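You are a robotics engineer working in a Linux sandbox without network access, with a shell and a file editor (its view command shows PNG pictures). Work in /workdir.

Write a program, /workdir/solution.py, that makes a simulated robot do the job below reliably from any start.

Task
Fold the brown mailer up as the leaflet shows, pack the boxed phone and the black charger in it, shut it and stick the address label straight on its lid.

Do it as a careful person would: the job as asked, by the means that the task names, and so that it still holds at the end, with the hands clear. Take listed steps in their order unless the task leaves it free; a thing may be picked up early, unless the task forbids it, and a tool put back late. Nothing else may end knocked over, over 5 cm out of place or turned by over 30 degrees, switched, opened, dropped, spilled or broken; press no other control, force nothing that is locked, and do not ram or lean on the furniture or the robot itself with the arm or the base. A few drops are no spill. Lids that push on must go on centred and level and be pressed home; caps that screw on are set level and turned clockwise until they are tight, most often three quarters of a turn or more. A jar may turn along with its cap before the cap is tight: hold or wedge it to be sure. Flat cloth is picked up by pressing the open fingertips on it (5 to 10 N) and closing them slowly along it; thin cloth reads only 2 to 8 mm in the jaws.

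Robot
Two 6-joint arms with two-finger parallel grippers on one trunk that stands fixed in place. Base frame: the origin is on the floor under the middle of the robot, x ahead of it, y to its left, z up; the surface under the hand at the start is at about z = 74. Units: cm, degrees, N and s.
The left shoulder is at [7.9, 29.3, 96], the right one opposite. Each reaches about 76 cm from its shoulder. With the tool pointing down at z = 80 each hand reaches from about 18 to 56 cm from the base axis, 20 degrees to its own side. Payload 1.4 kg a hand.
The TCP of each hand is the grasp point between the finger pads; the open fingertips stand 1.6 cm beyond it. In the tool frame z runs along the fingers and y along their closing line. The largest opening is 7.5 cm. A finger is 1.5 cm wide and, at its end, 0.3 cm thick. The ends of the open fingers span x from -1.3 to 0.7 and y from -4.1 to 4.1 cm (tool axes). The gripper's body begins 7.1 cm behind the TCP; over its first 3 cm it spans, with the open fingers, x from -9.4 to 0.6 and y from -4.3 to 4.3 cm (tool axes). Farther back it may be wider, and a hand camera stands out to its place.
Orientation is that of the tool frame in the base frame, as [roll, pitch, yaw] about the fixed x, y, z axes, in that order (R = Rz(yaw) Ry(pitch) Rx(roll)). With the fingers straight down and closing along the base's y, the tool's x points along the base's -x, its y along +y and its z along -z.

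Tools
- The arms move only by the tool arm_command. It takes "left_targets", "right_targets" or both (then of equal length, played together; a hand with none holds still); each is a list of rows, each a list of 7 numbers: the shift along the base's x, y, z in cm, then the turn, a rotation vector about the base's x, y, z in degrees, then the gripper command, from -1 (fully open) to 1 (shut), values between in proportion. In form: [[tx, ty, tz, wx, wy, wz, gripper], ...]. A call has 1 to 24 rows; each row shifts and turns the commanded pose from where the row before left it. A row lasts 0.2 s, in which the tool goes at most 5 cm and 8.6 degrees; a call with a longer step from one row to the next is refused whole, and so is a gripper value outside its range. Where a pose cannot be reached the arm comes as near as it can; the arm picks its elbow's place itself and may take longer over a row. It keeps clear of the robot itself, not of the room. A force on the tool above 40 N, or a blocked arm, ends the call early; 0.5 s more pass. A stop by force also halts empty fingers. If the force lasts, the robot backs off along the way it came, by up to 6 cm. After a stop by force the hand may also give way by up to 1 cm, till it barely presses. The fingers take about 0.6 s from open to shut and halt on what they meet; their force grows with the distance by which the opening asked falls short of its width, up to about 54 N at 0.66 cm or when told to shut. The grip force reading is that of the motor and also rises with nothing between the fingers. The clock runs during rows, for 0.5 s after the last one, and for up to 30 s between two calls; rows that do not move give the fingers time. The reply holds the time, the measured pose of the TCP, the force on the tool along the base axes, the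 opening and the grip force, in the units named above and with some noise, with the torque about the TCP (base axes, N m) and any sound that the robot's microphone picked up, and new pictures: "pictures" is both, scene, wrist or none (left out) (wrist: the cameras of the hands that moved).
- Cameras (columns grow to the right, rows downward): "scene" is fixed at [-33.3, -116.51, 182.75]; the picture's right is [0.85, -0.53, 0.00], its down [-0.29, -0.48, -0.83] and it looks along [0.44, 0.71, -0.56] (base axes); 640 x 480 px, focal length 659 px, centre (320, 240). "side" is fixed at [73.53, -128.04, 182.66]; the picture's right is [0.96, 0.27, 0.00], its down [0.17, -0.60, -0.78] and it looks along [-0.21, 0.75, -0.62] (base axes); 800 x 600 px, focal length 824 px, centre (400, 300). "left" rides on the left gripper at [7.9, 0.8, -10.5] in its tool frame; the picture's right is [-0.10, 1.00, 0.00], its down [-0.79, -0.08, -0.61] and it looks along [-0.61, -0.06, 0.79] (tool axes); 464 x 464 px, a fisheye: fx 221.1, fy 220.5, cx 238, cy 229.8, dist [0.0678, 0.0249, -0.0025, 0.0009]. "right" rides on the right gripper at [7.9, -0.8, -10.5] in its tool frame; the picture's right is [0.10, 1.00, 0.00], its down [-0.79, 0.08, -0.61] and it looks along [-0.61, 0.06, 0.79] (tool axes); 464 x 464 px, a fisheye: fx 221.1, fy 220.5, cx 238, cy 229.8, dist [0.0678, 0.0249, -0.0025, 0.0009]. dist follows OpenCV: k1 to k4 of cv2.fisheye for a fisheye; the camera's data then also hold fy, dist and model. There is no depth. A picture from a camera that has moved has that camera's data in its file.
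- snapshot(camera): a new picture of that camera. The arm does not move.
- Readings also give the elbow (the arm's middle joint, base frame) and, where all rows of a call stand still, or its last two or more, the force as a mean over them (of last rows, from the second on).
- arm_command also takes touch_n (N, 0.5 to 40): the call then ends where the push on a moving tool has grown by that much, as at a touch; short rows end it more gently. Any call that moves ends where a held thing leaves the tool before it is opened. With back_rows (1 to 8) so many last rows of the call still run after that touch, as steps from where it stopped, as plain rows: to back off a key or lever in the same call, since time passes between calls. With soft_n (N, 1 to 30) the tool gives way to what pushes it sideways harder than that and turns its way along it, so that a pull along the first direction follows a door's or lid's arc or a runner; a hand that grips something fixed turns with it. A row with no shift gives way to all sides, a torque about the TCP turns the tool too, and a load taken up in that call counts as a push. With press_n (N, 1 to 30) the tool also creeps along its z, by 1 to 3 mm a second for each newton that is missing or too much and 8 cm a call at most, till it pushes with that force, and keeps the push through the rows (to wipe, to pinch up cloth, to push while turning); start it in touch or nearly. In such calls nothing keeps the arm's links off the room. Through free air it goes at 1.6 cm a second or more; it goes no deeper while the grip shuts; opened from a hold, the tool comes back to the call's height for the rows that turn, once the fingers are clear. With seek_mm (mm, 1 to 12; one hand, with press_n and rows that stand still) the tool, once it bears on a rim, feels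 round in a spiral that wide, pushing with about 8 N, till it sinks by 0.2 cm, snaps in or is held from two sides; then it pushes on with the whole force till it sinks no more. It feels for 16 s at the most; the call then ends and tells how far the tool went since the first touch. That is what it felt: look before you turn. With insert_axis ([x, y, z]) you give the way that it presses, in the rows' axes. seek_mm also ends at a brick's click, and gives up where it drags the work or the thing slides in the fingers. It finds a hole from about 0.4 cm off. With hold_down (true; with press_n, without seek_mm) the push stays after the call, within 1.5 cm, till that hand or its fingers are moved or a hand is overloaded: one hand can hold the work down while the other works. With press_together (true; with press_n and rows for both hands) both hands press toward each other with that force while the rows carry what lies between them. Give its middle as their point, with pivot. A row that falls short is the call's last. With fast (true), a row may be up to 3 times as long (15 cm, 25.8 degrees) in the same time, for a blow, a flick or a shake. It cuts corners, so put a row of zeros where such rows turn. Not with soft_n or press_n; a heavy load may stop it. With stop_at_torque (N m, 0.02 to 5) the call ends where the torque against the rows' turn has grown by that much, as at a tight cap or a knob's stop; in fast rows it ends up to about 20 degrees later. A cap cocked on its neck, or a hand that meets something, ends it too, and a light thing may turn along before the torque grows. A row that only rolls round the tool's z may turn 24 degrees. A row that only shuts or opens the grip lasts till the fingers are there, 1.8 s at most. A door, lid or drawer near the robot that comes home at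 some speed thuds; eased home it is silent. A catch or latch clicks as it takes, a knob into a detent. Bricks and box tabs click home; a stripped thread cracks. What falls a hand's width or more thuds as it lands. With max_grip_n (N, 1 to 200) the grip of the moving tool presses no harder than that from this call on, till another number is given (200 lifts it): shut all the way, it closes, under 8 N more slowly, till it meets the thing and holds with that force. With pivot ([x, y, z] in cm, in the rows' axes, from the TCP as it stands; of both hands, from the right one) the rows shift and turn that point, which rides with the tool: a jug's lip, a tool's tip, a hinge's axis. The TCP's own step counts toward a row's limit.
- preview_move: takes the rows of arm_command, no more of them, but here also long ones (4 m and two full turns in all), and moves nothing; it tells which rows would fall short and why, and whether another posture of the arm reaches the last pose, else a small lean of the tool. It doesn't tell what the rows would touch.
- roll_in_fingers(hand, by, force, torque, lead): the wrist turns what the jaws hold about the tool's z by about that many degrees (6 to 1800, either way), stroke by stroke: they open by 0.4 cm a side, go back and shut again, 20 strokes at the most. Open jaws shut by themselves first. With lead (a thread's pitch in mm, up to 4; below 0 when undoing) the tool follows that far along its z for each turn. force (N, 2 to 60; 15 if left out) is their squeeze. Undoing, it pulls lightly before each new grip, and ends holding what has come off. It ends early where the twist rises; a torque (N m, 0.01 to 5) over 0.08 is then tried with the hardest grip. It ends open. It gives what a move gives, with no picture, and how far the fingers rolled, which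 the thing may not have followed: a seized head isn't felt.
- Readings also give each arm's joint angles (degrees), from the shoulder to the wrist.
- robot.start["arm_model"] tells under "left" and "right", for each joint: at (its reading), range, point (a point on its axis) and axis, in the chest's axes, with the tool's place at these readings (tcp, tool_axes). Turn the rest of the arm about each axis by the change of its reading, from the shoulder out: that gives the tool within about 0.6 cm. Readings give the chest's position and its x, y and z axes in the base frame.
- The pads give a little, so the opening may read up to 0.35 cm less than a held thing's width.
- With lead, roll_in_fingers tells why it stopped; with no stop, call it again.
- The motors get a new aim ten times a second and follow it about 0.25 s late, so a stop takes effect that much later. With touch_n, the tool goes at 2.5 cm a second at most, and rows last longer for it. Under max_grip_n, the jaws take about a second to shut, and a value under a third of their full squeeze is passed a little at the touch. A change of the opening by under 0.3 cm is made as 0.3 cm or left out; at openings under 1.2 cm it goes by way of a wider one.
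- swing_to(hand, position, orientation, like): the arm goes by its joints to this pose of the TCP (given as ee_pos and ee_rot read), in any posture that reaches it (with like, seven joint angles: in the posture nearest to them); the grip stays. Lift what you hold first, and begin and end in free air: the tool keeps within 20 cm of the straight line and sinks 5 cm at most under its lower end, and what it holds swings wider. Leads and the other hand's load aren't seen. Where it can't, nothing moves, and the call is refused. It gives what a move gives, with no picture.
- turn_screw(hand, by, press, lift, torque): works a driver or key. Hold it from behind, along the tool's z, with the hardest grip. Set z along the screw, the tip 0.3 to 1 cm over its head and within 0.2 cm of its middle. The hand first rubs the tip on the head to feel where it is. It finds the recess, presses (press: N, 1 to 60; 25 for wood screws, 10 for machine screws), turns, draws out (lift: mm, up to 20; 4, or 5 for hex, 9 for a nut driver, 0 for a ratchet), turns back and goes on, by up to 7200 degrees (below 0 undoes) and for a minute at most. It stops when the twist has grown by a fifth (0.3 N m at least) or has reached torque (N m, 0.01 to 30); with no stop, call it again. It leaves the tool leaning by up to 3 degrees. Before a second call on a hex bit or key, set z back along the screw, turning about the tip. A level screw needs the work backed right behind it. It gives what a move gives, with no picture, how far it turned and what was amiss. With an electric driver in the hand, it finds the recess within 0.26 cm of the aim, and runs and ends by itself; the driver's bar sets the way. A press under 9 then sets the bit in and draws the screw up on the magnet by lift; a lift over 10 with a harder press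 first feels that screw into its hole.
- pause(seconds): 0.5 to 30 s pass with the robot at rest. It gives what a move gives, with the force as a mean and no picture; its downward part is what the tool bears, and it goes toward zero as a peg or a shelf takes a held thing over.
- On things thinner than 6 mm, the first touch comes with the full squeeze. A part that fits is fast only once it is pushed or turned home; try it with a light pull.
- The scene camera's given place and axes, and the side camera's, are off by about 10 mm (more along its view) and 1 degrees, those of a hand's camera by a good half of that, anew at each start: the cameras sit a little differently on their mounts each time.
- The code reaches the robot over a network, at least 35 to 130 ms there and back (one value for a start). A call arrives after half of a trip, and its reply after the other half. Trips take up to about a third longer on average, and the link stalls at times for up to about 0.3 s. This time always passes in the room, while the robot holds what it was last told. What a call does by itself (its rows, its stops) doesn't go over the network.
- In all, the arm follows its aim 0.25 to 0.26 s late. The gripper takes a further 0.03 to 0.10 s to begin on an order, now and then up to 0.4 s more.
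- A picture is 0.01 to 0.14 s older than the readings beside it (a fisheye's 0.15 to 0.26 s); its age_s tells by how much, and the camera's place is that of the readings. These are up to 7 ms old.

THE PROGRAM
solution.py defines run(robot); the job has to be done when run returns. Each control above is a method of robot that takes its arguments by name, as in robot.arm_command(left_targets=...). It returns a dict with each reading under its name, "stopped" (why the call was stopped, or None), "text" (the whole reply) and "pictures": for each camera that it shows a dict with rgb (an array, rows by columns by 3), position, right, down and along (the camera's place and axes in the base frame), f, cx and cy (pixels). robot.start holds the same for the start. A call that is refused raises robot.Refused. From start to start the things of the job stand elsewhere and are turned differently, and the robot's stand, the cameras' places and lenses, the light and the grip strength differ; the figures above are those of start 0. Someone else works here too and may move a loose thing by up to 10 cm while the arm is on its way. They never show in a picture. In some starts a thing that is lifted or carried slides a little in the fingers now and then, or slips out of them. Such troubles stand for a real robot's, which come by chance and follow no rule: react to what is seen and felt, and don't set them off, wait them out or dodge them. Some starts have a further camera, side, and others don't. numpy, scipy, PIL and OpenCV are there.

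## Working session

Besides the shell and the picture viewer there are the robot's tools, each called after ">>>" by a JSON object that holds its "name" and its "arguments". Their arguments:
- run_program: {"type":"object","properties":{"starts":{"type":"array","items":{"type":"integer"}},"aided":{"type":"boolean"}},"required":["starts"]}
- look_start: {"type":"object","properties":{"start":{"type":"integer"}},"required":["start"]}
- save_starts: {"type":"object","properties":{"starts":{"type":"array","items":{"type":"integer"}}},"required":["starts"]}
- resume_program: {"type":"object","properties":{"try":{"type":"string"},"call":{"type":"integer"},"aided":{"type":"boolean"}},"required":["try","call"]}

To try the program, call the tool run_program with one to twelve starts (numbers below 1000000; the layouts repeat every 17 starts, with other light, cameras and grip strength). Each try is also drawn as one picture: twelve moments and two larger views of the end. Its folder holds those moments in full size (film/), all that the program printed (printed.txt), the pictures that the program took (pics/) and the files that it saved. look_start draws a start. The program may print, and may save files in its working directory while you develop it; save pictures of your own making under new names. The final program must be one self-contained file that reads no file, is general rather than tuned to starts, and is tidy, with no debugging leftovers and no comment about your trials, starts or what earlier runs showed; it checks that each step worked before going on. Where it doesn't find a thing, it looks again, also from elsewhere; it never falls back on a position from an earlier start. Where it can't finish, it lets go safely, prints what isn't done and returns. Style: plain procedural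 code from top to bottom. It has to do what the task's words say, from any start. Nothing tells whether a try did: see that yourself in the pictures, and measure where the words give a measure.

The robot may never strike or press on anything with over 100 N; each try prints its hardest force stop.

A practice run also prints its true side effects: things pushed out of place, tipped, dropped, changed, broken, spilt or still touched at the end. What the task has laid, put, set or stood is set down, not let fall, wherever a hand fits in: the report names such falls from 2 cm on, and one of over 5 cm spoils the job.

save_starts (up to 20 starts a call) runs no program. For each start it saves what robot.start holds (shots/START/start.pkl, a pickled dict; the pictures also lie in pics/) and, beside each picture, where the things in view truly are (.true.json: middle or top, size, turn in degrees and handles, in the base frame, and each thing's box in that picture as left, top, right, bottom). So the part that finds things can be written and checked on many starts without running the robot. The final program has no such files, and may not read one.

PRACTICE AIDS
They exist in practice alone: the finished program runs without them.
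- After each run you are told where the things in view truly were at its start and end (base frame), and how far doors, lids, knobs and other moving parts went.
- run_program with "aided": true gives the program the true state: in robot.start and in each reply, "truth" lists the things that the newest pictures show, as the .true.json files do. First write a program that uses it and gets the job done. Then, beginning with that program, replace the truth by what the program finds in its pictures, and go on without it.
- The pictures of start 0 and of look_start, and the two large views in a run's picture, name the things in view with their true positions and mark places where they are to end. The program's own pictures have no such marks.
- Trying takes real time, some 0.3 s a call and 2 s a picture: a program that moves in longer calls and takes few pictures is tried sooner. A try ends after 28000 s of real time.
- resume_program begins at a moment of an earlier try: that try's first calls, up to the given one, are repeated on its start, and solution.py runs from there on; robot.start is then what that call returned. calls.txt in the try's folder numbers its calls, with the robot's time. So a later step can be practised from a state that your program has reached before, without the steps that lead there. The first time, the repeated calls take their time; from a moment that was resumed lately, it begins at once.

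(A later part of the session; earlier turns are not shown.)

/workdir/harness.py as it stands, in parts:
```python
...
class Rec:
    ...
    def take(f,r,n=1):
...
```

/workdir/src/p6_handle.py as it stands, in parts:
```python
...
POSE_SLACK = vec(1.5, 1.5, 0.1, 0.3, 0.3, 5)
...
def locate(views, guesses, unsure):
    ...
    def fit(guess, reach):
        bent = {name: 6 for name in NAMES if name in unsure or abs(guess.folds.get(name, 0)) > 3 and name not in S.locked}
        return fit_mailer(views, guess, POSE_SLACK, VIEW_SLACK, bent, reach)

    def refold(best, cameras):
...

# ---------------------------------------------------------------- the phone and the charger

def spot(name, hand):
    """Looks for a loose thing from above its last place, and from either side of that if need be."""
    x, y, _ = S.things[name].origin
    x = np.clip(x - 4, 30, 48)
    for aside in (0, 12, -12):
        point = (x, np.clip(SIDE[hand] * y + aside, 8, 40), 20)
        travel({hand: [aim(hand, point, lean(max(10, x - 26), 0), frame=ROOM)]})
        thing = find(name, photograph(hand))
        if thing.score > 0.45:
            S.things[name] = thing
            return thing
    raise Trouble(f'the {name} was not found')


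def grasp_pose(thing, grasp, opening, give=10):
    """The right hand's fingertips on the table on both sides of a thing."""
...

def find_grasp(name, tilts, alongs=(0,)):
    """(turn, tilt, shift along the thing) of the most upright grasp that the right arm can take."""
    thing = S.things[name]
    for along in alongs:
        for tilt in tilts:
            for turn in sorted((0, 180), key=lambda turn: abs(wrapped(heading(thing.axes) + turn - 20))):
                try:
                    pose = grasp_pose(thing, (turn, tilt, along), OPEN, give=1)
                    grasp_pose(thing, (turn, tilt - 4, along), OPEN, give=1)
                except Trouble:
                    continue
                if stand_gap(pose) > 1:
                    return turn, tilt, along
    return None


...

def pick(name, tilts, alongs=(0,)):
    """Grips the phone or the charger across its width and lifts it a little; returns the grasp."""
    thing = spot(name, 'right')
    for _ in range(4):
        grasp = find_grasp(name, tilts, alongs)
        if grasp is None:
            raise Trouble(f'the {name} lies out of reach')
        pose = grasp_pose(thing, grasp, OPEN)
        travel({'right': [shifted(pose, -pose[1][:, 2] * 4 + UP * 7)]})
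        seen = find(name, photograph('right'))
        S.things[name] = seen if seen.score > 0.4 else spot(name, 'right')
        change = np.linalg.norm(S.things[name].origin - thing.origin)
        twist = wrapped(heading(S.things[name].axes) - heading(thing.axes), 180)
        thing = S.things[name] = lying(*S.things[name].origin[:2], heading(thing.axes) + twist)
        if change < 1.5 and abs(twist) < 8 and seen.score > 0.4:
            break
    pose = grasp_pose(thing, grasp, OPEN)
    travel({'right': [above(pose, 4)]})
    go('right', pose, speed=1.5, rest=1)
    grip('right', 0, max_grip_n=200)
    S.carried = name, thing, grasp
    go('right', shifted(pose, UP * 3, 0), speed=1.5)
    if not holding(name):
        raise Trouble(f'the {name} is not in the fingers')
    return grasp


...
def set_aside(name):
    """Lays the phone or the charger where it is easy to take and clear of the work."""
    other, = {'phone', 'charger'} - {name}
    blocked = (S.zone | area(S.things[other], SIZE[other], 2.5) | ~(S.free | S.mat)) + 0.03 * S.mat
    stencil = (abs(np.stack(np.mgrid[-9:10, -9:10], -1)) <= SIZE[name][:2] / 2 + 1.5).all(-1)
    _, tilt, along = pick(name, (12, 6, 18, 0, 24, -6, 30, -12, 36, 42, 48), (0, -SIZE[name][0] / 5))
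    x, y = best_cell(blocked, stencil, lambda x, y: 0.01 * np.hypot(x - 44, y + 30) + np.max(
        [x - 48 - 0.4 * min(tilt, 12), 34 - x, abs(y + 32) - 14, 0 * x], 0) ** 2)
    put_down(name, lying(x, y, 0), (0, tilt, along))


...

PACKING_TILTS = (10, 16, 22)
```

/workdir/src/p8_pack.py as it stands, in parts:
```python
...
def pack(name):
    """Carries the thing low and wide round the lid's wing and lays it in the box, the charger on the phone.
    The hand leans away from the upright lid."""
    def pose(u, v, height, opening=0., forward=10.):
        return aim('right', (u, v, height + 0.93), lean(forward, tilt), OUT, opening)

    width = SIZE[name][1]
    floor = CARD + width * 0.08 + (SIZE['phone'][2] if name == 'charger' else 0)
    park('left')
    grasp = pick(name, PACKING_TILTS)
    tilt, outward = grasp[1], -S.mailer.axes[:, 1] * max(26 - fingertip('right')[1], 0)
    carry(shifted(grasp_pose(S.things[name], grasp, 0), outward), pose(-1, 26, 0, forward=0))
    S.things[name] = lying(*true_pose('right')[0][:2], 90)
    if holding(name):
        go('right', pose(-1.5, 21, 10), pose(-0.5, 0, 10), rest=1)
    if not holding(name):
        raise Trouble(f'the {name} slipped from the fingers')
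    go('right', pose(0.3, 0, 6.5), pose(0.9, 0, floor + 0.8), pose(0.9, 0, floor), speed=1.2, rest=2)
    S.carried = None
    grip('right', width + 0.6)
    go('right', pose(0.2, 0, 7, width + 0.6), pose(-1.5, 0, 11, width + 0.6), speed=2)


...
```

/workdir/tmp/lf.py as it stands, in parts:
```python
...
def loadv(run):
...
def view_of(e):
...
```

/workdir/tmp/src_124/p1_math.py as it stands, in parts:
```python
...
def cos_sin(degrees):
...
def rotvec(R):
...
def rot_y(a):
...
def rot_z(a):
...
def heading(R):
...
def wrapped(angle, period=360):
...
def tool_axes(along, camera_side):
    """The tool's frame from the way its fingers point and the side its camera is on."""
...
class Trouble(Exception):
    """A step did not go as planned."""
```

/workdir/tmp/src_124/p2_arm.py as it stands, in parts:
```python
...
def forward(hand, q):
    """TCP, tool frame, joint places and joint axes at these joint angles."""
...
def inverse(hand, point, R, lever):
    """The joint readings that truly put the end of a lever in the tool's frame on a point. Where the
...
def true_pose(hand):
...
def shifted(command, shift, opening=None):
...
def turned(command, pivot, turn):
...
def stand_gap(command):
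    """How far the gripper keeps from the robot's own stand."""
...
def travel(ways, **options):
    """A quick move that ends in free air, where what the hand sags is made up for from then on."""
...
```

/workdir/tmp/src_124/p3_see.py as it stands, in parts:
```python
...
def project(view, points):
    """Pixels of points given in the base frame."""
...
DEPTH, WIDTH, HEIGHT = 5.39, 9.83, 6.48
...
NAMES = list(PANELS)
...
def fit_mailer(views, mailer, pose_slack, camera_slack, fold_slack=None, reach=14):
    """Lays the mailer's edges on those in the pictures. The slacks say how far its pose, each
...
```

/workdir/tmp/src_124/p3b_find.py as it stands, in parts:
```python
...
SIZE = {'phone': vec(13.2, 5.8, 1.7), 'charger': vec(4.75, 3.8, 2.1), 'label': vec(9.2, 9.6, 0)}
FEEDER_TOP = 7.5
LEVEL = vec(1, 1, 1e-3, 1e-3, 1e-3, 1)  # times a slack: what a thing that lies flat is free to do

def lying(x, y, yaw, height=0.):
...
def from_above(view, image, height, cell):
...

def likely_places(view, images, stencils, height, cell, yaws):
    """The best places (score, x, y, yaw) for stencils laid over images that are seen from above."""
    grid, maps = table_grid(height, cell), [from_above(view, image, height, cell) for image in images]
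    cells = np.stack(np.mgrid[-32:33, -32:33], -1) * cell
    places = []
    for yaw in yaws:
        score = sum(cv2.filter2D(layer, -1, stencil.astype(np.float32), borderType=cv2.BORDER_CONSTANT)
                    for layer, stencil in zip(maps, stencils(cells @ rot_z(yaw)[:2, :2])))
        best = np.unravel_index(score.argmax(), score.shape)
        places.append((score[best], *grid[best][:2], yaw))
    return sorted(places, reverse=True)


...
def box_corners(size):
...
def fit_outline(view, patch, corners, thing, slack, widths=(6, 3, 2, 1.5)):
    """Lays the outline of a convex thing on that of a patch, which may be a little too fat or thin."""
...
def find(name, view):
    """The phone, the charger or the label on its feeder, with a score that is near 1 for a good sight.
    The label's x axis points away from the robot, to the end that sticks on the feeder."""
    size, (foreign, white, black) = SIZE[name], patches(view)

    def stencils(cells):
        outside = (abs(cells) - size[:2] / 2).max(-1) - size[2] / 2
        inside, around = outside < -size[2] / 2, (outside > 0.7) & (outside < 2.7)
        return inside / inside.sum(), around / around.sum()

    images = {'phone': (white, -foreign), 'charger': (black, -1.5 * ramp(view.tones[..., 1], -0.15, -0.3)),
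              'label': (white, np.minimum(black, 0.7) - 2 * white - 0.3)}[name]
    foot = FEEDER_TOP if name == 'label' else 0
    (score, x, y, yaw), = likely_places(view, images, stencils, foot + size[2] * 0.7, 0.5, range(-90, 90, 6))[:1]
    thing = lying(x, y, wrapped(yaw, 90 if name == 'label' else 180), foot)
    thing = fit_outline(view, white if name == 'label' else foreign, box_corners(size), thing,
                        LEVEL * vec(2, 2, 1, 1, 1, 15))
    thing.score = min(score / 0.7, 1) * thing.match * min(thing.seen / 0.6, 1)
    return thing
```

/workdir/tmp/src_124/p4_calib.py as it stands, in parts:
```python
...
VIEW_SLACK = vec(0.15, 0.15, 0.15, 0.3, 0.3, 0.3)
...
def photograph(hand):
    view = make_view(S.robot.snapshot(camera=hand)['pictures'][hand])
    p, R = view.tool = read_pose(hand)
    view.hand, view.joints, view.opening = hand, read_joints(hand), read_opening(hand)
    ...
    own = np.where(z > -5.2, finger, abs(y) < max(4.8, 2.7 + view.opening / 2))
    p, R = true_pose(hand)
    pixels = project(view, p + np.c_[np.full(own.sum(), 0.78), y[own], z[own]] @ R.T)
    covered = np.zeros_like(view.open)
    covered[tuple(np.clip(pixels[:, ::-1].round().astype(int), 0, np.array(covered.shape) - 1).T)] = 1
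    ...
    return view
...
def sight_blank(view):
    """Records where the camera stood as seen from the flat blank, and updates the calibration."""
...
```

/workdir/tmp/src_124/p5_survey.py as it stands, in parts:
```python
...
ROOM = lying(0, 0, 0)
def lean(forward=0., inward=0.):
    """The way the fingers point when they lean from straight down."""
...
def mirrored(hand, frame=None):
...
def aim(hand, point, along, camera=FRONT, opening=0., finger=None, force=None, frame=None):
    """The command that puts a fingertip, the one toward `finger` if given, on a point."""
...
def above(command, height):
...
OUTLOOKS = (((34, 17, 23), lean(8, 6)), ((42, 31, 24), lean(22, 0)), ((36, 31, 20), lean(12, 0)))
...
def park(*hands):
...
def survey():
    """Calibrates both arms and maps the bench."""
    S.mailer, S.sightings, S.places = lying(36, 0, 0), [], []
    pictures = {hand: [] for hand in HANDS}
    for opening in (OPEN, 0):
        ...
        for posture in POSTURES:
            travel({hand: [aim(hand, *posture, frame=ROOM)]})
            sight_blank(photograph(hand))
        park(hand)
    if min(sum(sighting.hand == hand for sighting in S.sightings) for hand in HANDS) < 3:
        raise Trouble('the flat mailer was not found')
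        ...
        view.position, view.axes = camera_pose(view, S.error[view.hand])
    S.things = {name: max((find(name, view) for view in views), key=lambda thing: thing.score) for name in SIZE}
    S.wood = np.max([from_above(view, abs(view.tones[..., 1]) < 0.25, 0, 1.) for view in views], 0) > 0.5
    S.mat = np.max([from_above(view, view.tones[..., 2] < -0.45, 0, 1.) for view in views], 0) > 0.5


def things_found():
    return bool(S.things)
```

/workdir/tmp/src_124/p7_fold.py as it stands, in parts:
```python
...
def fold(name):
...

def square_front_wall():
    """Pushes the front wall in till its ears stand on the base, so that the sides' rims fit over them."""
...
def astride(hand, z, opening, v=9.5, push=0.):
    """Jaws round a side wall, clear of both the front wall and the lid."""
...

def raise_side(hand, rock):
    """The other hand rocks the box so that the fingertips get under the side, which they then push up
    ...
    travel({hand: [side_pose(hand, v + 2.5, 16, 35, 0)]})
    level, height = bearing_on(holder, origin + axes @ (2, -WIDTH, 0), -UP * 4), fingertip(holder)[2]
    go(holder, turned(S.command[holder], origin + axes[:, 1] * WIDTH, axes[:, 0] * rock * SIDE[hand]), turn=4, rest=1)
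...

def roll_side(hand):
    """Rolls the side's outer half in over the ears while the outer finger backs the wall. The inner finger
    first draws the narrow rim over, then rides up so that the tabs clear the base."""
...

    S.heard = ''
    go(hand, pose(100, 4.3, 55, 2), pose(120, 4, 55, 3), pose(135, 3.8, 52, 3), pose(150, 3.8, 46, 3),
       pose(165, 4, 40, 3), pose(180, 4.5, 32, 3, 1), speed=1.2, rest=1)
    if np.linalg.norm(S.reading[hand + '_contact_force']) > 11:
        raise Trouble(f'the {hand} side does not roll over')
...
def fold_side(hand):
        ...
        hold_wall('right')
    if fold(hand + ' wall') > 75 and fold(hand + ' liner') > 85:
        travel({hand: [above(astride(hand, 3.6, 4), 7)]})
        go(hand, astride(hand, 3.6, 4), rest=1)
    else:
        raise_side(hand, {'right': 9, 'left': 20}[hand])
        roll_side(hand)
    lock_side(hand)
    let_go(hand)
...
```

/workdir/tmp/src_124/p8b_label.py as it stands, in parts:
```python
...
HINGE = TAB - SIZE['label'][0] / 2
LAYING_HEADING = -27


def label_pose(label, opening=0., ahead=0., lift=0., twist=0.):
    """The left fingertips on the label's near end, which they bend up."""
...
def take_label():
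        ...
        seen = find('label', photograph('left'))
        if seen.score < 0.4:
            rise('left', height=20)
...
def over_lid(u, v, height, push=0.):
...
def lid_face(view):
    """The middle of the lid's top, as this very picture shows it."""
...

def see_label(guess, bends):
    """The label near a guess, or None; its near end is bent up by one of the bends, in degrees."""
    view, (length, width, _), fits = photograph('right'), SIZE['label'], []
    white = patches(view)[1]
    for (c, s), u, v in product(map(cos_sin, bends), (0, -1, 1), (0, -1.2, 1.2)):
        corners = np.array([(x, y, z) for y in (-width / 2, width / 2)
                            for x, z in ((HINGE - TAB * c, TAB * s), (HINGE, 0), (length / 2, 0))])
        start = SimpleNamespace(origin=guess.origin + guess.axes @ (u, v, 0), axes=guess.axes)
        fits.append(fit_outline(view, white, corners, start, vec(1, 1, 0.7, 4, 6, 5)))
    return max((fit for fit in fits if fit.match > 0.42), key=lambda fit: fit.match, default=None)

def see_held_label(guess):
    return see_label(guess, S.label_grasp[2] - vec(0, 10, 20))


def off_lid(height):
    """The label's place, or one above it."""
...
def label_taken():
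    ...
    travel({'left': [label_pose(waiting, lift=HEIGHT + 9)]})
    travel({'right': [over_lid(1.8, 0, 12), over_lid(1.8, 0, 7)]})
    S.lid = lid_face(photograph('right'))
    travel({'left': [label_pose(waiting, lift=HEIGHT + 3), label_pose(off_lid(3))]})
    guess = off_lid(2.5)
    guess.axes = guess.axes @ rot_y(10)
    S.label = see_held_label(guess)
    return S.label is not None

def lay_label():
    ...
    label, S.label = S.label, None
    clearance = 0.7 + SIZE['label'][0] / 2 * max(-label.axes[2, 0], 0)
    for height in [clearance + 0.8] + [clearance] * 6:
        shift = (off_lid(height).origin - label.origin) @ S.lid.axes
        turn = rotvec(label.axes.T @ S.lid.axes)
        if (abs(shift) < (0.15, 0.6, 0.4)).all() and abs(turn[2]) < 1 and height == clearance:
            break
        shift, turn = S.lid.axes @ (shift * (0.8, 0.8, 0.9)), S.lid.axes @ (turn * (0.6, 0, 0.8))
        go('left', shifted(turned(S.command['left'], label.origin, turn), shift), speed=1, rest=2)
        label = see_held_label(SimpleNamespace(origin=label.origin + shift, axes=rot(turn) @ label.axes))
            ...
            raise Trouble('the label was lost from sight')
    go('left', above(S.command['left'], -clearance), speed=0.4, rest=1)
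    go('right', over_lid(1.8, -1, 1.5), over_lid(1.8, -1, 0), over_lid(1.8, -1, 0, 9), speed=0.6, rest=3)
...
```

```bash
cd /workdir; python - <<'E'
import re
def sub(path,a,b):
    s=open(path).read(); assert s.count(a)==1,(path,a,s.count(a)); open(path,'w').write(s.replace(a,b))
sub('src/p4_calib.py','''    p, R = true_pose(hand)
    pixels = project(view, p + np.c_[np.full(own.sum(), 0.78), y[own], z[own]] @ R.T)
''','''    faces = [np.c_[np.full(own.sum(), 0.78), y[own], z[own]]]
    x, z = np.mgrid[-9.4:0.8:0.08, -7:1.7:0.08]
    pad = x > 1.15 * (z - TIP) - 1.3
    faces += [np.c_[x[pad], np.full(pad.sum(), side * view.opening / 2), z[pad]] for side in (1, -1)]
    p, R = true_pose(hand)
    pixels = project(view, p + np.concatenate(faces) @ R.T)
''')
sub('src/p3b_find.py','''def likely_places(view, images, stencils, height, cell, yaws):
    """The best places (score, x, y, yaw) for stencils laid over images that are seen from above."""
''','''def likely_places(view, images, stencils, height, cell, yaws, count=1):
    """The best few places (score, x, y, yaw) at each yaw for stencils laid over images seen from above."""
''')
sub('src/p3b_find.py','''        best = np.unravel_index(score.argmax(), score.shape)
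        places.append((score[best], *grid[best][:2], yaw))
''','''        for _ in range(count):
            row, column = np.unravel_index(score.argmax(), score.shape)
            places.append((score[row, column], *grid[row, column, :2], yaw))
            cv2.circle(score, (int(column), int(row)), int(6 / cell), -9, -1)
''')
sub('src/p3b_find.py','''    (score, x, y, yaw), = likely_places(view, images, stencils, foot + size[2] * 0.7, 0.5, range(-90, 90, 6))[:1]
    thing = lying(x, y, wrapped(yaw, 90 if name == 'label' else 180), foot)
    thing = fit_outline(view, white if name == 'label' else foreign, box_corners(size), thing,
                        LEVEL * vec(2, 2, 1, 1, 1, 15))
    thing.score = min(score / 0.7, 1) * thing.match * min(thing.seen / 0.6, 1)
    return thing
''','''    places, found = likely_places(view, images, stencils, foot + size[2] * 0.7, 0.5, range(-90, 90, 6), 3), []
    while places and len(found) < 3:
        score, x, y, yaw = places[0]
        places = [place for place in places if np.hypot(place[1] - x, place[2] - y) > 5]
        thing = lying(x, y, wrapped(yaw, 90 if name == 'label' else 180), foot)
        thing = fit_outline(view, white if name == 'label' else foreign, box_corners(size), thing,
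                            LEVEL * vec(2, 2, 1, 1, 1, 15))
        thing.score = min(score / 0.7, 1) * thing.match * min(thing.seen / 0.45, 1)
        found.append(thing)
    return max(found, key=lambda thing: thing.score)
''')
E
cat > tmp/fr.py <<'E'
from lf import *
import time
N={'phone':'boxed phone','charger':'black charger','label':'address label'}
for run in sys.argv[1:]:
  out={n:[] for n in N}
  vs=loadv(run); err=vs[-1][6]
  for k,e in enumerate(vs):
    names=[]
    if e[1]=='find the things' and 4<=k<10: names=list(N); e=e[:6]+(err,)+e[7:]
    elif 'spot' in e[2] or 'pick' in e[2] or 'take_label' in e[2]:
        names=['label'] if e[3]=='left' else ['charger','phone']
    if not names: continue
    v=view_of(e)
    for n in names:
        t=find(n,v); T=e[-1].get(N[n])
        if not T: continue
        d=np.linalg.norm(t.origin[:2]-T['centre'][:2])
        out[n].append(('' if d<3.5 else '!')+f'{t.score:.2f}'[1:])
  for n in N: print(run[-3:],n[0],*out[n])
E
cd tmp; time (python fr.py 124_start1{10,13,14,15,17,19} > fr1.txt & python fr.py 124_start1{21,22,23,25,26,33} > fr2.txt; wait); cat fr1.txt fr2.txt
```

```text
110 p .79 .88 !.43 .92 !.31 .90 !.34 .93 .92 .91 !.33 !.35
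110 c .17 .33 !.15 .81 !.17 .80 .77 .40 .40 .17 .76 .79
110 l .92 .65 .90 !.06 .25 !.16 .89 .88 .83
113 p .78 !.23 .75 .87 .74 .72 .90 .87 !.42 .93 .93 .94 .46 !.53
113 c .20 .40 .27 .62 .23 .54 .80 !.15 .75 .49 .47 !.27 .73 .81
113 l .85 .70 .87 !.09 .86 !.27 .83 .82 .81
114 p .84 .90 !.45 .91 !.28 .91 .92 .93 .92 .92 .92 .92 .92 .92 .92 .92 .92 .92
114 c .36 .75 !.21 !.06 !.23 .36 .68 .65 .69 .69 .67 .70 .62 .63 .70 .67 .64 .70
114 l .92 !.17 .91 !.10 .92 !.14
115 p .77 .89 !.34 .92 !.27 .92 !.37 .91 .91 .92 !.38 !.41
115 c !.37 .70 !.13 !.05 !.11 .80 .71 !.14 !.15 !.09 .73 .78
115 l .93 .83 .93 !.12 .67 !.07 .93 .93 .91
117 p .67 .91 !.36 .92 !.25 .93 .82 !.43 .93 .90 .93 .89 .89 .90 .48 !.33
117 c .36 .49 .35 .51 .31 .44 .73 .82 .53 .71 .72 .60 .59 .72 .74 .79
117 l .92 .88 .92 !.14 .91 !.07 .92 .92 .92
119 p .76 .86 !.30 .89 !.31 .89 .83 !.38 .81 .89 .89 .85 !.44 !.53
119 c .51 .83 !.21 !.08 !.18 .74 .81 .79 .76 .57 .56 .70 .74 .80
119 l .89 !.18 .84 !.06 .89 !.05 .86 .85 .69
121 p .81 .91 !.44 .91 !.35 .91 .87 !.26 .92 .88 !.39 .89
121 c !.13 .66 !.21 !.14 !.17 .30 .76 .56 .65 .60 .78 .84
121 l .89 .85 .87 !.14 .89 !.07
122 p !.12 .86 !.32 .91 !.29 .87 .91 !.34 .88 .92
122 c .28 .71 !.13 .78 !.15 .69 .68 .82 .77 .52
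122 l .92 .81 .91 !.22 .89 !.09
123 p .85 .63 .84 .90 .83 .89 !.40 .90 .91 .92 !.28 .88
123 c .44 .77 !.16 .77 !.13 .79 .78 .82 .73 .67 .74 .06
123 l .92 .84 .92 !.07 .91 !.12
125 p .66 .87 !.45 .91 !.51 .88 !.45 .91
125 c .22 .72 !.20 .23 !.23 .72 .74 !.00
125 l .90 .72 .90 !.23 .89 !.11
126 p .84 !.36 .83 .89 .83 .88 .66 !.30 .86 .87 .66 .87 .87 .88 .44 !.30 !.39 !.30 !.40 !.29 !.39 !.29 !.39
126 c .40 .80 !.26 !.05 !.20 .71 .81 .81 .49 .47 .50 .02 .01 .50 .57 .64 .55 .56 .51 .54 .50 .59 .50
126 l .93 !.12 .92 !.19 .93 !.08 .92 .92 .88
133 p .81 !.16 .81 .88 .77 .87 .77 .80 .89 .88 !.42 .65 .65 .65 .52 !.29 .31 !.19 .31 !.18 .31 !.19 .34 .45 !.28 !.30 .31 !.33 !.37 .29 !.27 !.25 !.23
133 c .37 .61 !.18 .67 .32 .64 .73 .77 .53 !.03 .62 .30 .21 .32 .57 .61 .59 .65 .57 .64 .56 .65 .60 .60 .54 .52 .44 .55 .52 .61 .83 .76 .80
133 l .91 !.28 .88 !.26 .92 !.24 .91 .91 .88
real	1m9.139s
user	2m11.631s
sys	0m0.570s
```

```bash
cd /workdir; for s in 110 113 115 117 119 121 122 123 125 126 133; do echo "-- $s"; sed -n '/== 9 /,/== 11/p' runs/124_start$s/log.txt | grep LOOK | head -3 | sed -E 's/ (l|r)(fe|be)=[-0-9]+//g; s/  */ /g' | cut -c1-190; done
```

```text
-- 110
 LOOK 39.9,0.1,-4 z0.1 m0.71 2s tip=18 fw=78 | T M(39.4,0.8,-3,t19) bw=18 fw=77
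 LOOK 38.9,0.0,-0 z-0.0 m0.68 1s bk=87 fw=75 | T M(38.2,0.9,0,t0) bw=87 fw=77
 LOOK 38.6,0.8,-0 z0.0 m0.63 1s bk=87 fw=91 rl=98 rr=81 rw=91 | T M(37.9,1.7,0,t0) bw=88 fw=89 riw=99 row=90 rwt=81
-- 113
 LOOK 39.3,1.5,-3 z0.1 m0.71 2s tip=18 fw=82 | T M(39.7,2.5,-2,t19) bw=18 fw=80
 LOOK 38.2,0.6,-3 z-0.0 m0.66 1s bk=86 fw=80 | T M(38.3,1.7,-1,t0) bw=87 fw=80
 LOOK 37.8,1.2,-3 z0.0 m0.64 1s bk=86 fw=92 rl=98 rr=80 rw=91 | T M(38.0,2.5,-2,t0) bw=87 fw=90 riw=99 row=90 rwt=80
-- 115
 LOOK 37.5,-0.8,-3 z0.0 m0.72 2s tip=16 fw=82 | T M(38.7,-0.4,-3,t16) bw=18 fw=80
 LOOK 38.1,-1.1,-3 z-0.0 m0.67 1s bk=88 fw=80 | T M(39.0,-0.4,-3,t0) bw=88 fw=80
 LOOK 38.4,-0.6,-4 z-0.0 m0.68 1s bk=89 fw=92 rl=98 rr=80 rw=92 | T M(39.4,0.3,-3,t0) bw=89 fw=91 riw=99 row=90 rwt=81
-- 117
 LOOK 34.1,-4.0,-2 z0.1 m0.71 2s tip=18 fw=86 | T M(33.8,-4.3,-3,t19) bw=18 fw=84
 LOOK 37.8,-5.0,-2 z-0.0 m0.64 1s bk=85 fw=86 | T M(37.2,-5.2,-3,t0) bw=86 fw=84
 LOOK 38.3,-4.2,-3 z-0.0 m0.61 1s bk=87 fw=92 rl=98 rr=80 rw=91 | T M(37.6,-4.3,-4,t0) bw=87 fw=91 riw=99 row=90 rwt=80
-- 119
 LOOK 37.3,1.4,-3 z0.1 m0.66 2s tip=18 fw=81 | T M(37.5,1.5,-2,t19) bw=18 fw=80
 LOOK 37.9,0.6,-4 z-0.0 m0.66 1s bk=86 fw=81 | T M(37.8,0.7,-4,t0) bw=86 fw=80
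 LOOK 38.1,1.5,-5 z-0.0 m0.59 1s bk=87 fw=91 rl=98 rr=78 rw=90 | T M(38.0,1.6,-5,t0) bw=88 fw=90 riw=98 row=90 rwt=81
-- 121
 LOOK 35.1,-5.3,-3 z0.0 m0.65 2s tip=13 fw=86 | T M(34.8,-5.4,-4,t13) bw=19 fw=84
 LOOK 37.8,-6.0,-3 z-0.1 m0.60 1s bk=89 fw=80 | T M(37.3,-6.0,-3,t0) bw=92 fw=84
 LOOK 37.5,-5.9,-5 z-0.0 m0.63 1s bk=89 fw=93 rl=60 rr=44 rw=51 | T M(37.2,-5.9,-5,t0) bw=91 fw=91 riw=71 row=52 rwt=35
-- 122
 LOOK 35.7,0.7,-4 z0.0 m0.68 2s tip=14 fw=82 | T M(35.0,0.6,-5,t14) bw=18 fw=80
 LOOK 37.9,0.0,-3 z0.0 m0.67 1s bk=90 fw=80 | T M(37.0,0.1,-4,t0) bw=90 fw=80
 LOOK 37.9,0.7,-4 z-0.0 m0.67 1s bk=90 fw=91 rl=60 rr=44 rw=50 | T M(37.2,0.7,-5,t0) bw=91 fw=90 riw=67 row=51 rwt=39
-- 123
 LOOK 33.3,0.4,-6 z0.0 m0.69 2s tip=11 fw=85 | T M(34.4,0.3,-6,t12) bw=18 fw=84
 LOOK 38.1,-0.1,-2 z0.0 m0.70 1s bk=88 fw=84 | T M(39.1,-0.1,-2,t0) bw=92 fw=84 l=-6
 LOOK 38.3,0.3,-2 z-0.0 m0.69 1s bk=89 fw=93 rl=59 rr=44 rw=50 | T M(39.3,0.3,-3,t0) bw=91 fw=91 riw=71 row=52 rwt=35
-- 125
 LOOK 33.5,-0.4,-4 z0.1 m0.64 2s tip=9 fw=87 | T M(34.4,-0.4,-4,t10) bw=18 fw=84
 LOOK 38.3,-1.1,-2 z0.0 m0.63 1s bk=90 fw=85 | T M(39.3,-0.9,-2,t1) bw=93 fw=84 l=-4
 LOOK 38.2,-0.7,-3 z-0.0 m0.68 1s bk=89 fw=93 rl=62 rr=43 rw=51 | T M(39.2,-0.6,-2,t0) bw=91 fw=91 l=-3 riw=73 row=52 rwt=34
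-- 126
 LOOK 32.1,0.6,-3 z0.0 m0.70 2s tip=15 fw=85 | T M(33.6,1.2,-2,t16) bw=18 fw=83
 LOOK 37.7,0.1,-3 z-0.0 m0.59 1s bk=85 fw=86 | T M(39.0,0.9,-2,t0) bw=86 fw=83
 LOOK 38.8,0.7,-2 z-0.0 m0.59 1s bk=88 fw=92 rl=99 rr=79 rw=91 | T M(40.0,1.7,-1,t0) bw=88 fw=91 riw=99 row=90 rwt=80
-- 133
 LOOK 37.3,0.5,-2 z0.1 m0.71 2s tip=18 fw=79 | T M(37.9,0.7,-2,t18) bw=18 fw=79
 LOOK 37.7,0.3,-1 z0.0 m0.64 1s bk=85 fw=79 | T M(38.2,0.6,-1,t0) bw=85 fw=79
 LOOK 38.4,0.8,-1 z0.0 m0.61 1s bk=87 fw=91 rl=99 rr=80 rw=92 | T M(38.8,1.4,-1,t0) bw=87 fw=89 riw=99 row=90 rwt=80
```

```bash
cd /workdir; cat > tmp/ed.py <<'E'
def sub(path,a,b):
    path='/workdir/src/'+path; s=open(path).read(); assert s.count(a)==1,(path,a,s.count(a)); open(path,'w').write(s.replace(a,b))
E
cd tmp; python - <<'E'
from ed import sub
sub('p6_handle.py','''        bent = {name: 6 for name in NAMES if name in unsure or abs(guess.folds.get(name, 0)) > 3 and name not in S.locked}
        return fit_mailer(views, guess, POSE_SLACK, VIEW_SLACK, bent, reach)
''','''        bent = {name for name, angle in guess.folds.items() if abs(angle) > 3} - S.locked | set(unsure)
        bent |= {'back'} if 'base' in bent else set()
        return fit_mailer(views, guess, POSE_SLACK, VIEW_SLACK, dict.fromkeys(sorted(bent), 6), reach)
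''')
sub('p3b_find.py','''FEEDER_TOP = 7.5
''','''SURE = {'phone': 0.58, 'charger': 0.42, 'label': 0.45}  # the least score of a true sight
FEEDER_TOP = 7.5
''')
sub('p5_survey.py','''            travel({hand: [aim(hand, *posture, frame=ROOM)]})
            sight_blank(photograph(hand))
''','''            travel({hand: [aim(hand, *posture, frame=ROOM)]})
            views.append(photograph(hand))
            sight_blank(views[-1])
''')
sub('p5_survey.py','''    S.things = {name: max((find(name, view) for view in views), key=lambda thing: thing.score) for name in SIZE}
    S.wood = np.max([from_above(view, abs(view.tones[..., 1]) < 0.25, 0, 1.) for view in views], 0) > 0.5
    S.mat = np.max([from_above(view, view.tones[..., 2] < -0.45, 0, 1.) for view in views], 0) > 0.5


def things_found():
    return bool(S.things)
''','''    wide = views[:2 * len(OUTLOOKS)]
    S.wood = np.max([from_above(view, abs(view.tones[..., 1]) < 0.25, 0, 1.) for view in wide], 0) > 0.5
    S.mat = np.max([from_above(view, view.tones[..., 2] < -0.45, 0, 1.) for view in wide], 0) > 0.5
    for name, batch in product(SIZE, (wide, views[len(wide):])):
        if name not in S.things:
            best = max((find(name, view) for view in batch), key=lambda thing: thing.score)
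            if best.score > SURE[name]:
                S.things[name] = best


def things_found():
    return len(S.things) == len(SIZE)
''')
sub('p5_survey.py','''    S.mailer, S.sightings, S.places = lying(36, 0, 0), [], []
''','''    S.mailer, S.sightings, S.places, S.things = lying(36, 0, 0), [], [], {}
''')
sub('p6_handle.py','''    """Looks for a loose thing from above its last place, and from either side of that if need be."""
    x, y, _ = S.things[name].origin
    x = np.clip(x - 4, 30, 48)
    for aside in (0, 12, -12):
        point = (x, np.clip(SIDE[hand] * y + aside, 8, 40), 20)
        travel({hand: [aim(hand, point, lean(max(10, x - 26), 0), frame=ROOM)]})
        thing = find(name, photograph(hand))
        if thing.score > 0.45:
''','''    """Looks for a loose thing from above its last place, and from all round that if need be."""
    for shift in ((0, 0), (0, 12), (0, -12), (10, 0), (-10, 6)):
        x, y = np.clip(S.things[name].origin[:2] * (1, SIDE[hand]) + shift - (4, 0), (30, 14), (52, 40))
        travel({hand: [aim(hand, (x, y, 20), lean(max(10, 1.15 * x - 30), 0), frame=ROOM)]})
        thing = find(name, photograph(hand))
        if thing.score > SURE[name]:
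''')
sub('p6_handle.py','''def find_grasp(name, tilts, alongs=(0,)):
    """(turn, tilt, shift along the thing) of the most upright grasp that the right arm can take."""
    thing = S.things[name]
    for along in alongs:
        for tilt in tilts:
            for turn in sorted((0, 180), key=lambda turn: abs(wrapped(heading(thing.axes) + turn - 20))):
                try:
                    pose = grasp_pose(thing, (turn, tilt, along), OPEN, give=1)
                    grasp_pose(thing, (turn, tilt - 4, along), OPEN, give=1)
                except Trouble:
                    continue
                if stand_gap(pose) > 1:
                    return turn, tilt, along
    return None
''','''def find_grasp(name, tilts, alongs=(0,), gaps=(1,)):
    """(turn, tilt, shift along the thing) of the most upright grasp that the right arm can take.
    A gap to the stand below zero lets the hand lean away from that."""
    thing = S.things[name]
    turns = sorted((0, 180), key=lambda turn: abs(wrapped(heading(thing.axes) + turn - 20)))
    for gap, along, tilt, turn in product(gaps, alongs, tilts, turns):
        try:
            pose = grasp_pose(thing, (turn, tilt, along), OPEN, give=1)
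            grasp_pose(thing, (turn, tilt - 4, along), OPEN, give=1)
        except Trouble:
            continue
        if stand_gap(pose) > gap:
            return turn, tilt, along
    return None
''')
sub('p6_handle.py','''def pick(name, tilts, alongs=(0,)):
    """Grips the phone or the charger across its width and lifts it a little; returns the grasp."""
    thing = spot(name, 'right')
    for _ in range(4):
        grasp = find_grasp(name, tilts, alongs)
        if grasp is None:
            raise Trouble(f'the {name} lies out of reach')
        pose = grasp_pose(thing, grasp, OPEN)
        travel({'right': [shifted(pose, -pose[1][:, 2] * 4 + UP * 7)]})
        seen = find(name, photograph('right'))
        S.things[name] = seen if seen.score > 0.4 else spot(name, 'right')
        change = np.linalg.norm(S.things[name].origin - thing.origin)
        twist = wrapped(heading(S.things[name].axes) - heading(thing.axes), 180)
        thing = S.things[name] = lying(*S.things[name].origin[:2], heading(thing.axes) + twist)
        if change < 1.5 and abs(twist) < 8 and seen.score > 0.4:
            break
''','''def pick(name, *choices):
    """Grips the phone or the charger across its width and lifts it a little; returns the grasp."""
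    thing = spot(name, 'right')
    for _ in range(4):
        grasp = find_grasp(name, *choices)
        if grasp is None:
            raise Trouble(f'the {name} lies out of reach')
        pose = grasp_pose(thing, grasp, OPEN)
        travel({'right': [shifted(pose, -pose[1][:, 2] * 4 + UP * 7)]})
        seen = find(name, photograph('right'))
        S.things[name] = seen if seen.score > SURE[name] else spot(name, 'right')
        change = np.linalg.norm(S.things[name].origin - thing.origin)
        twist = wrapped(heading(S.things[name].axes) - heading(thing.axes), 180)
        thing = S.things[name] = lying(*S.things[name].origin[:2], heading(thing.axes) + twist)
        if change < 1.5 and abs(twist) < 8 and seen.score > SURE[name]:
            break
''')
sub('p6_handle.py','''    _, tilt, along = pick(name, (12, 6, 18, 0, 24, -6, 30, -12, 36, 42, 48), (0, -SIZE[name][0] / 5))
''','''    _, tilt, along = pick(name, (12, 6, 18, 0, 24, -6, 30, -12, 36, 42, 48), (0, -SIZE[name][0] / 5), (1, -0.5, -1.8))
''')
sub('p6_handle.py','''

PACKING_TILTS = (10, 16, 22)
''','')
sub('p6_handle.py','''# ---------------------------------------------------------------- the phone and the charger

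''','''# ---------------------------------------------------------------- the phone and the charger

PACKING_TILTS = (10, 16, 22)


''')
sub('p8_pack.py','''    park('left')
    grasp = pick(name, PACKING_TILTS)
''','''    park('left')
    if not find_grasp(name, PACKING_TILTS):
        set_aside(name)
    grasp = pick(name, PACKING_TILTS)
''')
sub('p8b_label.py',"if seen.score < 0.4:","if seen.score < SURE['label']:")
# sides
sub('p7_fold.py','''def raise_side(hand, rock):''','''def raise_side(hand, rock, bearing):''')
sub('p7_fold.py','''origin + axes @ (2, -WIDTH, 0), -UP * 4)''','''origin + axes @ (bearing, -WIDTH, 0), -UP * 4)''')
sub('p7_fold.py','''def roll_side(hand):
    """Rolls''','''def roll_side(hand, curled):
    """Rolls''')
sub('p7_fold.py','''    S.heard = ''
    go(hand, pose(100, 4.3, 55, 2), pose(120, 4, 55, 3), pose(135, 3.8, 52, 3), pose(150, 3.8, 46, 3),
       pose(165, 4, 40, 3), pose(180, 4.5, 32, 3, 1), speed=1.2, rest=1)
''','''    S.heard, over, outward = '', pose(180, 4.5, 32, 3, 1), mirrored(hand)[1][:, 1]
    if curled:
        travel({hand: [shifted(over, outward * 6 + UP * height) for height in (10, 2.5)]})
        go(hand, shifted(over, outward * 3 + UP * 2.2), shifted(over, UP * 1.5), over, speed=0.8, rest=1)
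    else:
        go(hand, pose(100, 4.3, 55, 2), pose(120, 4, 55, 3), pose(135, 3.8, 52, 3), pose(150, 3.8, 46, 3),
           pose(165, 4, 40, 3), over, speed=1.2, rest=1)
    if hand == 'right':
        sway_back_wall()
''')
sub('p7_fold.py','''def square_front_wall():''','''def sway_back_wall():
    """A side's rim goes over the back ear only while the back wall is within two degrees of upright."""
    (origin, axes), held = mirrored('left'), S.command['left']
    go('left', *[turned(held, origin + axes[:, 0] * DEPTH, axes[:, 1] * angle) for angle in (4, -1, 0)], turn=1.5, rest=1)


def square_front_wall():''')
sub('p7_fold.py','''    if fold(hand + ' wall') > 75 and fold(hand + ' liner') > 85:
        travel({hand: [above(astride(hand, 3.6, 4), 7)]})
        go(hand, astride(hand, 3.6, 4), rest=1)
    else:
        raise_side(hand, {'right': 9, 'left': 20}[hand])
        roll_side(hand)
''','''    wall, liner = fold(hand + ' wall'), fold(hand + ' liner')
    if wall > 75 and liner > 85:
        travel({hand: [above(astride(hand, 3.6, 4), 7)]})
        go(hand, astride(hand, 3.6, 4), rest=1)
    elif wall > 30 and liner > 35:
        roll_side(hand, curled=True)
    else:
        raise_side(hand, *{'right': (9, 3.5), 'left': (20, 2)}[hand])
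        roll_side(hand, curled=False)
''')
E
cat ls3.py | head -40; grep -n '== 10\|== 11' ../runs/124_start12{1,2,3,5}/log.txt; sed -n '/== 10/,/== 11/p' ../runs/124_start121/log.txt | sed 's/  */ /g; s/\[ /[/g' | cut -c1-170 | head -40
```

```text
import sys; sys.path[:0]=['/workdir','/workdir/tmp']
from ls1 import *
patch('spot',lambda n,h:S.things[n]); 
def fnd(n,v): t=S.things[n]; t.score=1; return t
patch('find',fnd)
patch('lid_face',lambda v:SimpleNamespace(origin=S.mailer.origin+UP*6.6,axes=S.mailer.axes))
def sl(g,b): g.match=g.seen=1; return g
patch('see_label',sl)
import p8b_label; p8b_label.print=lambda *a:None
for n,((x,y,yaw),wall) in enumerate(zip(LAB,WALL)):
    f=setup(38,(-10,2,-4)[n%3]); f.held=0; S.things={'label':lying(x,y,yaw,7.5)}; S.wood=table_grid(0,1.)[...,1]<=wall+1
    S.mailer.folds.update(lid=91,back=90,flap=88)
    try:
        for name,act,check in M.STEPS[19:]: act(); check()
    except Trouble as e: print(n,name,'TROUBLE',e)
    L=S.things['label']
    print(n,S.label_grasp,round(min(room_left(label_pose(L,ahead=-3)),room_left(label_pose(L,lift=1,twist=-16))),1),'; '.join(f'{k[0]} {k[1]} {v}' for k,v in W.items()))
../runs/124_start121/log.txt:211:== 10 roll the right side in @232
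../runs/124_start122/log.txt:196:== 10 roll the right side in @217
../runs/124_start123/log.txt:212:== 10 roll the right side in @233
../runs/124_start125/log.txt:183:== 10 roll the right side in @204
== 10 roll the right side in @232
#233 hold_back_wall_up:218>take_back_ear:54 R[8.4 9.7 10.2] w4.44 g0 F[-3 -2 0] 
#234 hold_back_wall_up:218>take_back_ear:55 R[8.5 9.5 3.3] w4.44 g0 F[-3 0 1] 
#235 hold_back_wall_up:218>take_back_ear:56 R[8.7 9.4 3.2] w0.21 g59 F[-1 0 1] 
#236 hold_back_wall_up:219>turn_back_wall:90 R[5.1 9.5 4.4] w0.21 g59 F[0 -1 5] 
#237 hold_back_wall_up:220>take_back_ear:54 L[5.3 9.6 11.7] w4.48 g0 F[-2 3 0] 
#238 hold_back_wall_up:220>take_back_ear:55 L[5.2 9.4 4.7] w4.48 g0 F[-2 1 0] 
#239 hold_back_wall_up:220>take_back_ear:56 L[5.2 9.6 4.7] w0.21 g59 F[-3 2 1] 
#240 fold_side:327>hold_back_wall_up:222 L[4.9 9.8 4.7] w0.21 g59 F[-4 2 2] R[4.6 9.6 4.4] w0.21 g60 F[-3 0 4] 
#241 hold_back_wall_up:224>let_go:52 R[4.6 9.5 4.5] w0.21 g58 F[-1 -1 2] 
#242 hold_back_wall_up:224>let_go:54 R[4.6 9.5 4.5] w3.99 g0 F[0 0 0] 
#243 hold_back_wall_up:224>let_go:55 R[0. 9.2 11.2] w3.99 g0 F[4 1 -2] 
#244 hold_back_wall_up:225>turn_back_wall:90 L[2.6 9.4 3.5] w0.21 g59 F[-1 0 6] 
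#245 look:63>rise:43 R[-0.1 9.3 13.6] w3.99 g0 F[2 0 -1] 
#246 hold_back_wall_up:227>look:65 R[-3.1 17.1 19. ] w0.00 g45 F[-1 0 0] 
 LOOK 37.8,-6.0,-3 z-0.1 m0.60 1s bk=89 fw=80 lbe=92 lfe=90 rbe=89 rfe=91 | T M(37.3,-6.0,-3,t0) bw=92 fw=84 lbe=93 lfe=88 rbe=89 rfe=93
#248 fold_side:328>square_front_wall:235 R[-9.1 5. 5.2] w0.00 g45 F[0 0 1] 
#249 fold_side:328>square_front_wall:236 R[-5.9 5.1 4.9] w0.00 g46 F[-4 1 1] 
#250 fold_side:328>square_front_wall:237 R[-8.7 5.1 10.4] w0.00 g45 F[0 -1 -2] 
#251 raise_side:269>rise:43 R[-8.9 5.3 13.4] w0.00 g45 F[0 0 -2] 
#252 fold_side:335>raise_side:270 R[-1.1 25.5 15.7] w0.00 g46 F[-2 2 -1] 
#253 fold_side:335>raise_side:272 L[2.4 10.1 3.5] w0.21 g59 F[0 0 4] 
#254 fold_side:335>raise_side:276 R[-0.4 25.9 2.4] w0.00 g45 F[0 0 1] 
#255 fold_side:335>raise_side:277 R[-0.7 22.3 1.7] w0.00 g45 F[0 -3 -1] 
#256 fold_side:335>raise_side:278 L[2.5 10.1 3.3] w0.21 g59 F[-1 4 9] R[-0.7 17.3 8.2] w0.00 g45 F[1 -1 -2] 
#257 fold_side:335>raise_side:280 R[-0.7 14.8 8.2] w5.98 g0 F[-1 -1 1] 
#258 fold_side:336>roll_side:293 R[-0.9 7.3 5.3] w6.12 g0 F[0 1 1] 
#259 fold_side:336>roll_side:297 R[-0.2 7.7 2.7] w3.95 g1 F[-3 0 1] 
#260 fold_side:337>lock_side:310 R[-0.1 8.9 1.8] w0.80 g55 F[1 4 0] 
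#261 fold_side:337>lock_side:315 R[-0.2 8.8 1.8] w1.33 g1 F[2 2 -1] 
#262 fold_side:337>lock_side:316 R[-0.3 9. 1.8] w0.84 g38 F[3 3 0] 
#263 fold_side:337>lock_side:319 R[-0.4 9. 1.7] w0.84 g38 F[1 2 12] 
#264 fold_side:337>lock_side:319 R[-0.8 9.2 1.5] w0.84 g38 F[-1 1 22] 
#265 fold_side:337>lock_side:319 R[-1.1 9.5 1.1] w0.84 g38 F[-3 1 26] 
#266 fold_side:337>lock_side:319 R[-1.2 9.5 1.1] w0.84 g38 F[-3 1 31] 
#267 fold_side:337>lock_side:320 R[-0.3 8.9 1.7] w0.88 g39 F[2 3 0] 
#268 fold_side:337>lock_side:315 R[-0.3 8.9 1.7] w1.26 g1 F[3 2 -1] 
#269 fold_side:337>lock_side:316 R[-0.3 8.9 1.7] w0.88 g29 F[3 3 0] 
#270 fold_side:337>lock_side:319 R[-0.4 9. 1.6] w0.88 g29 F[1 2 14] 
#271 fold_side:337>lock_side:319 R[-0.8 9.3 1.4] w0.88 g29 F[0 2 20] 
```

```bash
cd /workdir/tmp; python - <<'E'
from ed import sub
sub('p8b_label.py','''def see_label(guess, bends):
    """The label near a guess, or None; its near end is bent up by one of the bends, in degrees."""
''','''def see_label(guess, bends, droops=(0,)):
    """The label near a guess, or None. Its near end is bent up by one of the bends, and its far end
    hangs lower than the guess by one of the droops, in degrees."""
''')
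sub('p8b_label.py','''    for (c, s), u, v in product(map(cos_sin, bends), (0, -1, 1), (0, -1.2, 1.2)):''','''    for (c, s), droop, u, v in product(map(cos_sin, bends), droops, (0, -1, 1), (0, -1.2, 1.2)):''')
sub('p8b_label.py','''        start = SimpleNamespace(origin=guess.origin + guess.axes @ (u, v, 0), axes=guess.axes)
''','''        start = SimpleNamespace(origin=guess.origin + guess.axes @ (u, v, -droop / 30), axes=guess.axes @ rot_y(droop))
''')
sub('p8b_label.py','''def see_held_label(guess):
    return see_label(guess, S.label_grasp[2] - vec(0, 10, 20))
''','''def see_held_label(guess, droops=(0,)):
    return see_label(guess, S.label_grasp[2] - vec(0, 10, 20), droops)
''')
sub('p8b_label.py','''    travel({'right': [over_lid(1.8, 0, 12), over_lid(1.8, 0, 7)]})
    S.lid = lid_face(photograph('right'))
    travel({'left': [label_pose(waiting, lift=HEIGHT + 3), label_pose(off_lid(3))]})
    guess = off_lid(2.5)
    guess.axes = guess.axes @ rot_y(10)
    S.label = see_held_label(guess)
''','''    travel({'right': [over_lid(1.8, 0, 13), over_lid(1.8, 0, 9.5)]})
    S.lid = lid_face(photograph('right'))
    travel({'left': [label_pose(waiting, lift=HEIGHT + 6), label_pose(off_lid(5.5))]})
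    S.label = see_held_label(off_lid(5.2), (2, 14, 26))
''')
sub('p8b_label.py','''    clearance = 0.7 + SIZE['label'][0] / 2 * max(-label.axes[2, 0], 0)
    for height in [clearance + 0.8] + [clearance] * 6:
        shift = (off_lid(height).origin - label.origin) @ S.lid.axes
        turn = rotvec(label.axes.T @ S.lid.axes)
        if (abs(shift) < (0.15, 0.6, 0.4)).all() and abs(turn[2]) < 1 and height == clearance:
            break
        shift, turn = S.lid.axes @ (shift * (0.8, 0.8, 0.9)), S.lid.axes @ (turn * (0.6, 0, 0.8))
''','''    for clearance in [1.7] + [0.7] * 7:
        height = clearance + SIZE['label'][0] / 2 * max(-label.axes[2, 0], 0)
        shift = (off_lid(height).origin - label.origin) @ S.lid.axes
        turn = rotvec(label.axes.T @ S.lid.axes)
        if (abs(shift) < (0.15, 0.6, 0.4)).all() and abs(turn[2]) < 1:
            break
        steepness = np.degrees(np.arcsin(-true_pose('left')[1][2, 2]))
        turn[1] = min(max(turn[1] + 4, FLATTEST - steepness), 0)
        shift, turn = S.lid.axes @ (shift * (0.8, 0.8, 0.9)), S.lid.axes @ (turn * (0.6, 0.8, 0.8))
''')
sub('p8b_label.py','''above(S.command['left'], -clearance), speed=0.4''','''above(S.command['left'], S.lid.origin[2] - label.origin[2]), speed=0.4''')
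sub('p8b_label.py','''LAYING_HEADING = -27
''','''LAYING_HEADING, FLATTEST = -27, 28  # of the fingers, in degrees from straight ahead and from level
''')
E
sed -i 's/def sl(g,b): g.match=g.seen=1; return g/def sl(g,b,d=(0,)):\n    g.match=g.seen=1\n    if len(d)>1: g.axes=g.axes@rot_y(22)\n    return g/' ls3.py; python ls3.py 2>&1 | cut -c1-220
```

```text
0 ((0, -1, 0), 15, 52) 2.5 label_pose:19 l lean 15.9
1 ((0, 1, 0), 15, 38) 11.5 label_pose:19 l lean 29.3
2 ((0, 1, 0), 15, 38) 8.0 label_pose:19 l lean 42.4
3 ((0, 1, 0), 15, 38) 12.9 label_pose:19 l lean 14.7
4 ((0, 1, 0), 15, 38) 8.9 label_pose:19 l lean 1.8
5 ((0, 1, 0), 15, 52) 4.0 label_pose:19 l lean 9.2
6 ((0, 1, 0), 15, 38) 9.0 label_pose:19 l lean 9.2
7 ((0, 1, 0), 15, 38) 4.8 label_pose:19 l lean 12.1
8 ((0, -1, 0), 15, 38) 4.5 label_pose:19 l lean 10.7
9 ((0, -1, 0), 15, 38) 5.8 label_pose:19 l lean 13.1
10 ((0, 1, 0), 15, 38) 3.6 label_pose:19 l lean 35.6
11 ((0, -1, 0), 15, 38) 4.1 
12 ((0, -1, 0), 15, 38) 4.3 label_pose:19 l lean 8.5
13 ((0, 1, 0), 15, 38) 14.1 label_pose:19 l lean 8.1
14 ((0, -1, 0), 15, 52) 3.9 label_pose:19 l lean 14.6
15 ((0, 1, 0), 15, 38) 9.4 label_pose:19 l lean 11.9
16 ((0, -1, 0), 0, 52) 3.5 label_pose:19 l lean 14.0
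```

```bash
cd /workdir/tmp; cat > ls4.py <<'E'
from lf import *
e=loadv('124_start119')[-1]; S.error={h:np.zeros(15) for h in HANDS}
for cam in (IN,OUT):
  for turn in (0,15,30):
    out=[]
    for y in (-6,3):
      for tilt in (38,28,22):
        S.label_grasp=cam,turn,tilt; c,s=cos_sin(tilt); lab=lying(44,y,LAYING_HEADING-turn,7.5)
        point=lab.origin+lab.axes@(HINGE-1.5*c,-3,1.5*s); R=lab.axes@rot_y(tilt)@rot_z(turn)@tool_axes(BACK,cam)
        q,miss,ln=inverse('left',point,R,vec(0,0,TIP)); lo,hi=S.arm['left'].limits; cm=(*forward('left',q)[:2],0)
        low=((cm[0]+GRIPPER[:,:3]@cm[1].T)[:,2]-GRIPPER[:,3]-74)[1:].min()
        out.append(f'y{y} t{tilt}: ln{ln:.0f} lim{min(min(q-lo),min(hi-q)):.0f} gap{stand_gap(cm):.1f} z{low:.0f}')
    print(cam,turn,' | '.join(out))
E
python ls4.py
```

```text
(0, -1, 0) 0 y-6 t38: ln0 lim13 gap10.3 z7 | y-6 t28: ln0 lim16 gap8.2 z5 | y-6 t22: ln0 lim18 gap6.6 z4 | y3 t38: ln0 lim20 gap10.3 z7 | y3 t28: ln0 lim22 gap8.2 z5 | y3 t22: ln0 lim10 gap6.6 z4
(0, -1, 0) 15 y-6 t38: ln0 lim22 gap8.6 z7 | y-6 t28: ln0 lim23 gap7.3 z5 | y-6 t22: ln0 lim22 gap6.3 z4 | y3 t38: ln0 lim29 gap8.6 z7 | y3 t28: ln0 lim22 gap7.3 z5 | y3 t22: ln0 lim8 gap6.3 z4
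(0, -1, 0) 30 y-6 t38: ln0 lim31 gap7.3 z6 | y-6 t28: ln0 lim30 gap6.7 z4 | y-6 t22: ln0 lim16 gap5.9 z3 | y3 t38: ln0 lim25 gap7.3 z6 | y3 t28: ln0 lim17 gap6.7 z4 | y3 t22: ln0 lim2 gap5.9 z3
(0, 1, 0) 0 y-6 t38: ln0 lim49 gap9.2 z5 | y-6 t28: ln0 lim45 gap5.9 z4 | y-6 t22: ln0 lim35 gap4.3 z3 | y3 t38: ln0 lim38 gap9.2 z5 | y3 t28: ln0 lim32 gap5.9 z4 | y3 t22: ln0 lim19 gap4.3 z3
(0, 1, 0) 15 y-6 t38: ln0 lim41 gap7.8 z5 | y-6 t28: ln0 lim38 gap5.0 z4 | y-6 t22: ln0 lim31 gap3.6 z3 | y3 t38: ln0 lim35 gap7.8 z5 | y3 t28: ln0 lim29 gap5.0 z4 | y3 t22: ln0 lim15 gap3.6 z3
(0, 1, 0) 30 y-6 t38: ln0 lim31 gap6.0 z4 | y-6 t28: ln0 lim30 gap4.0 z3 | y-6 t22: ln0 lim24 gap3.0 z2 | y3 t38: ln0 lim25 gap6.0 z4 | y3 t28: ln0 lim19 gap4.0 z3 | y3 t22: ln0 lim6 gap3.0 z2
```

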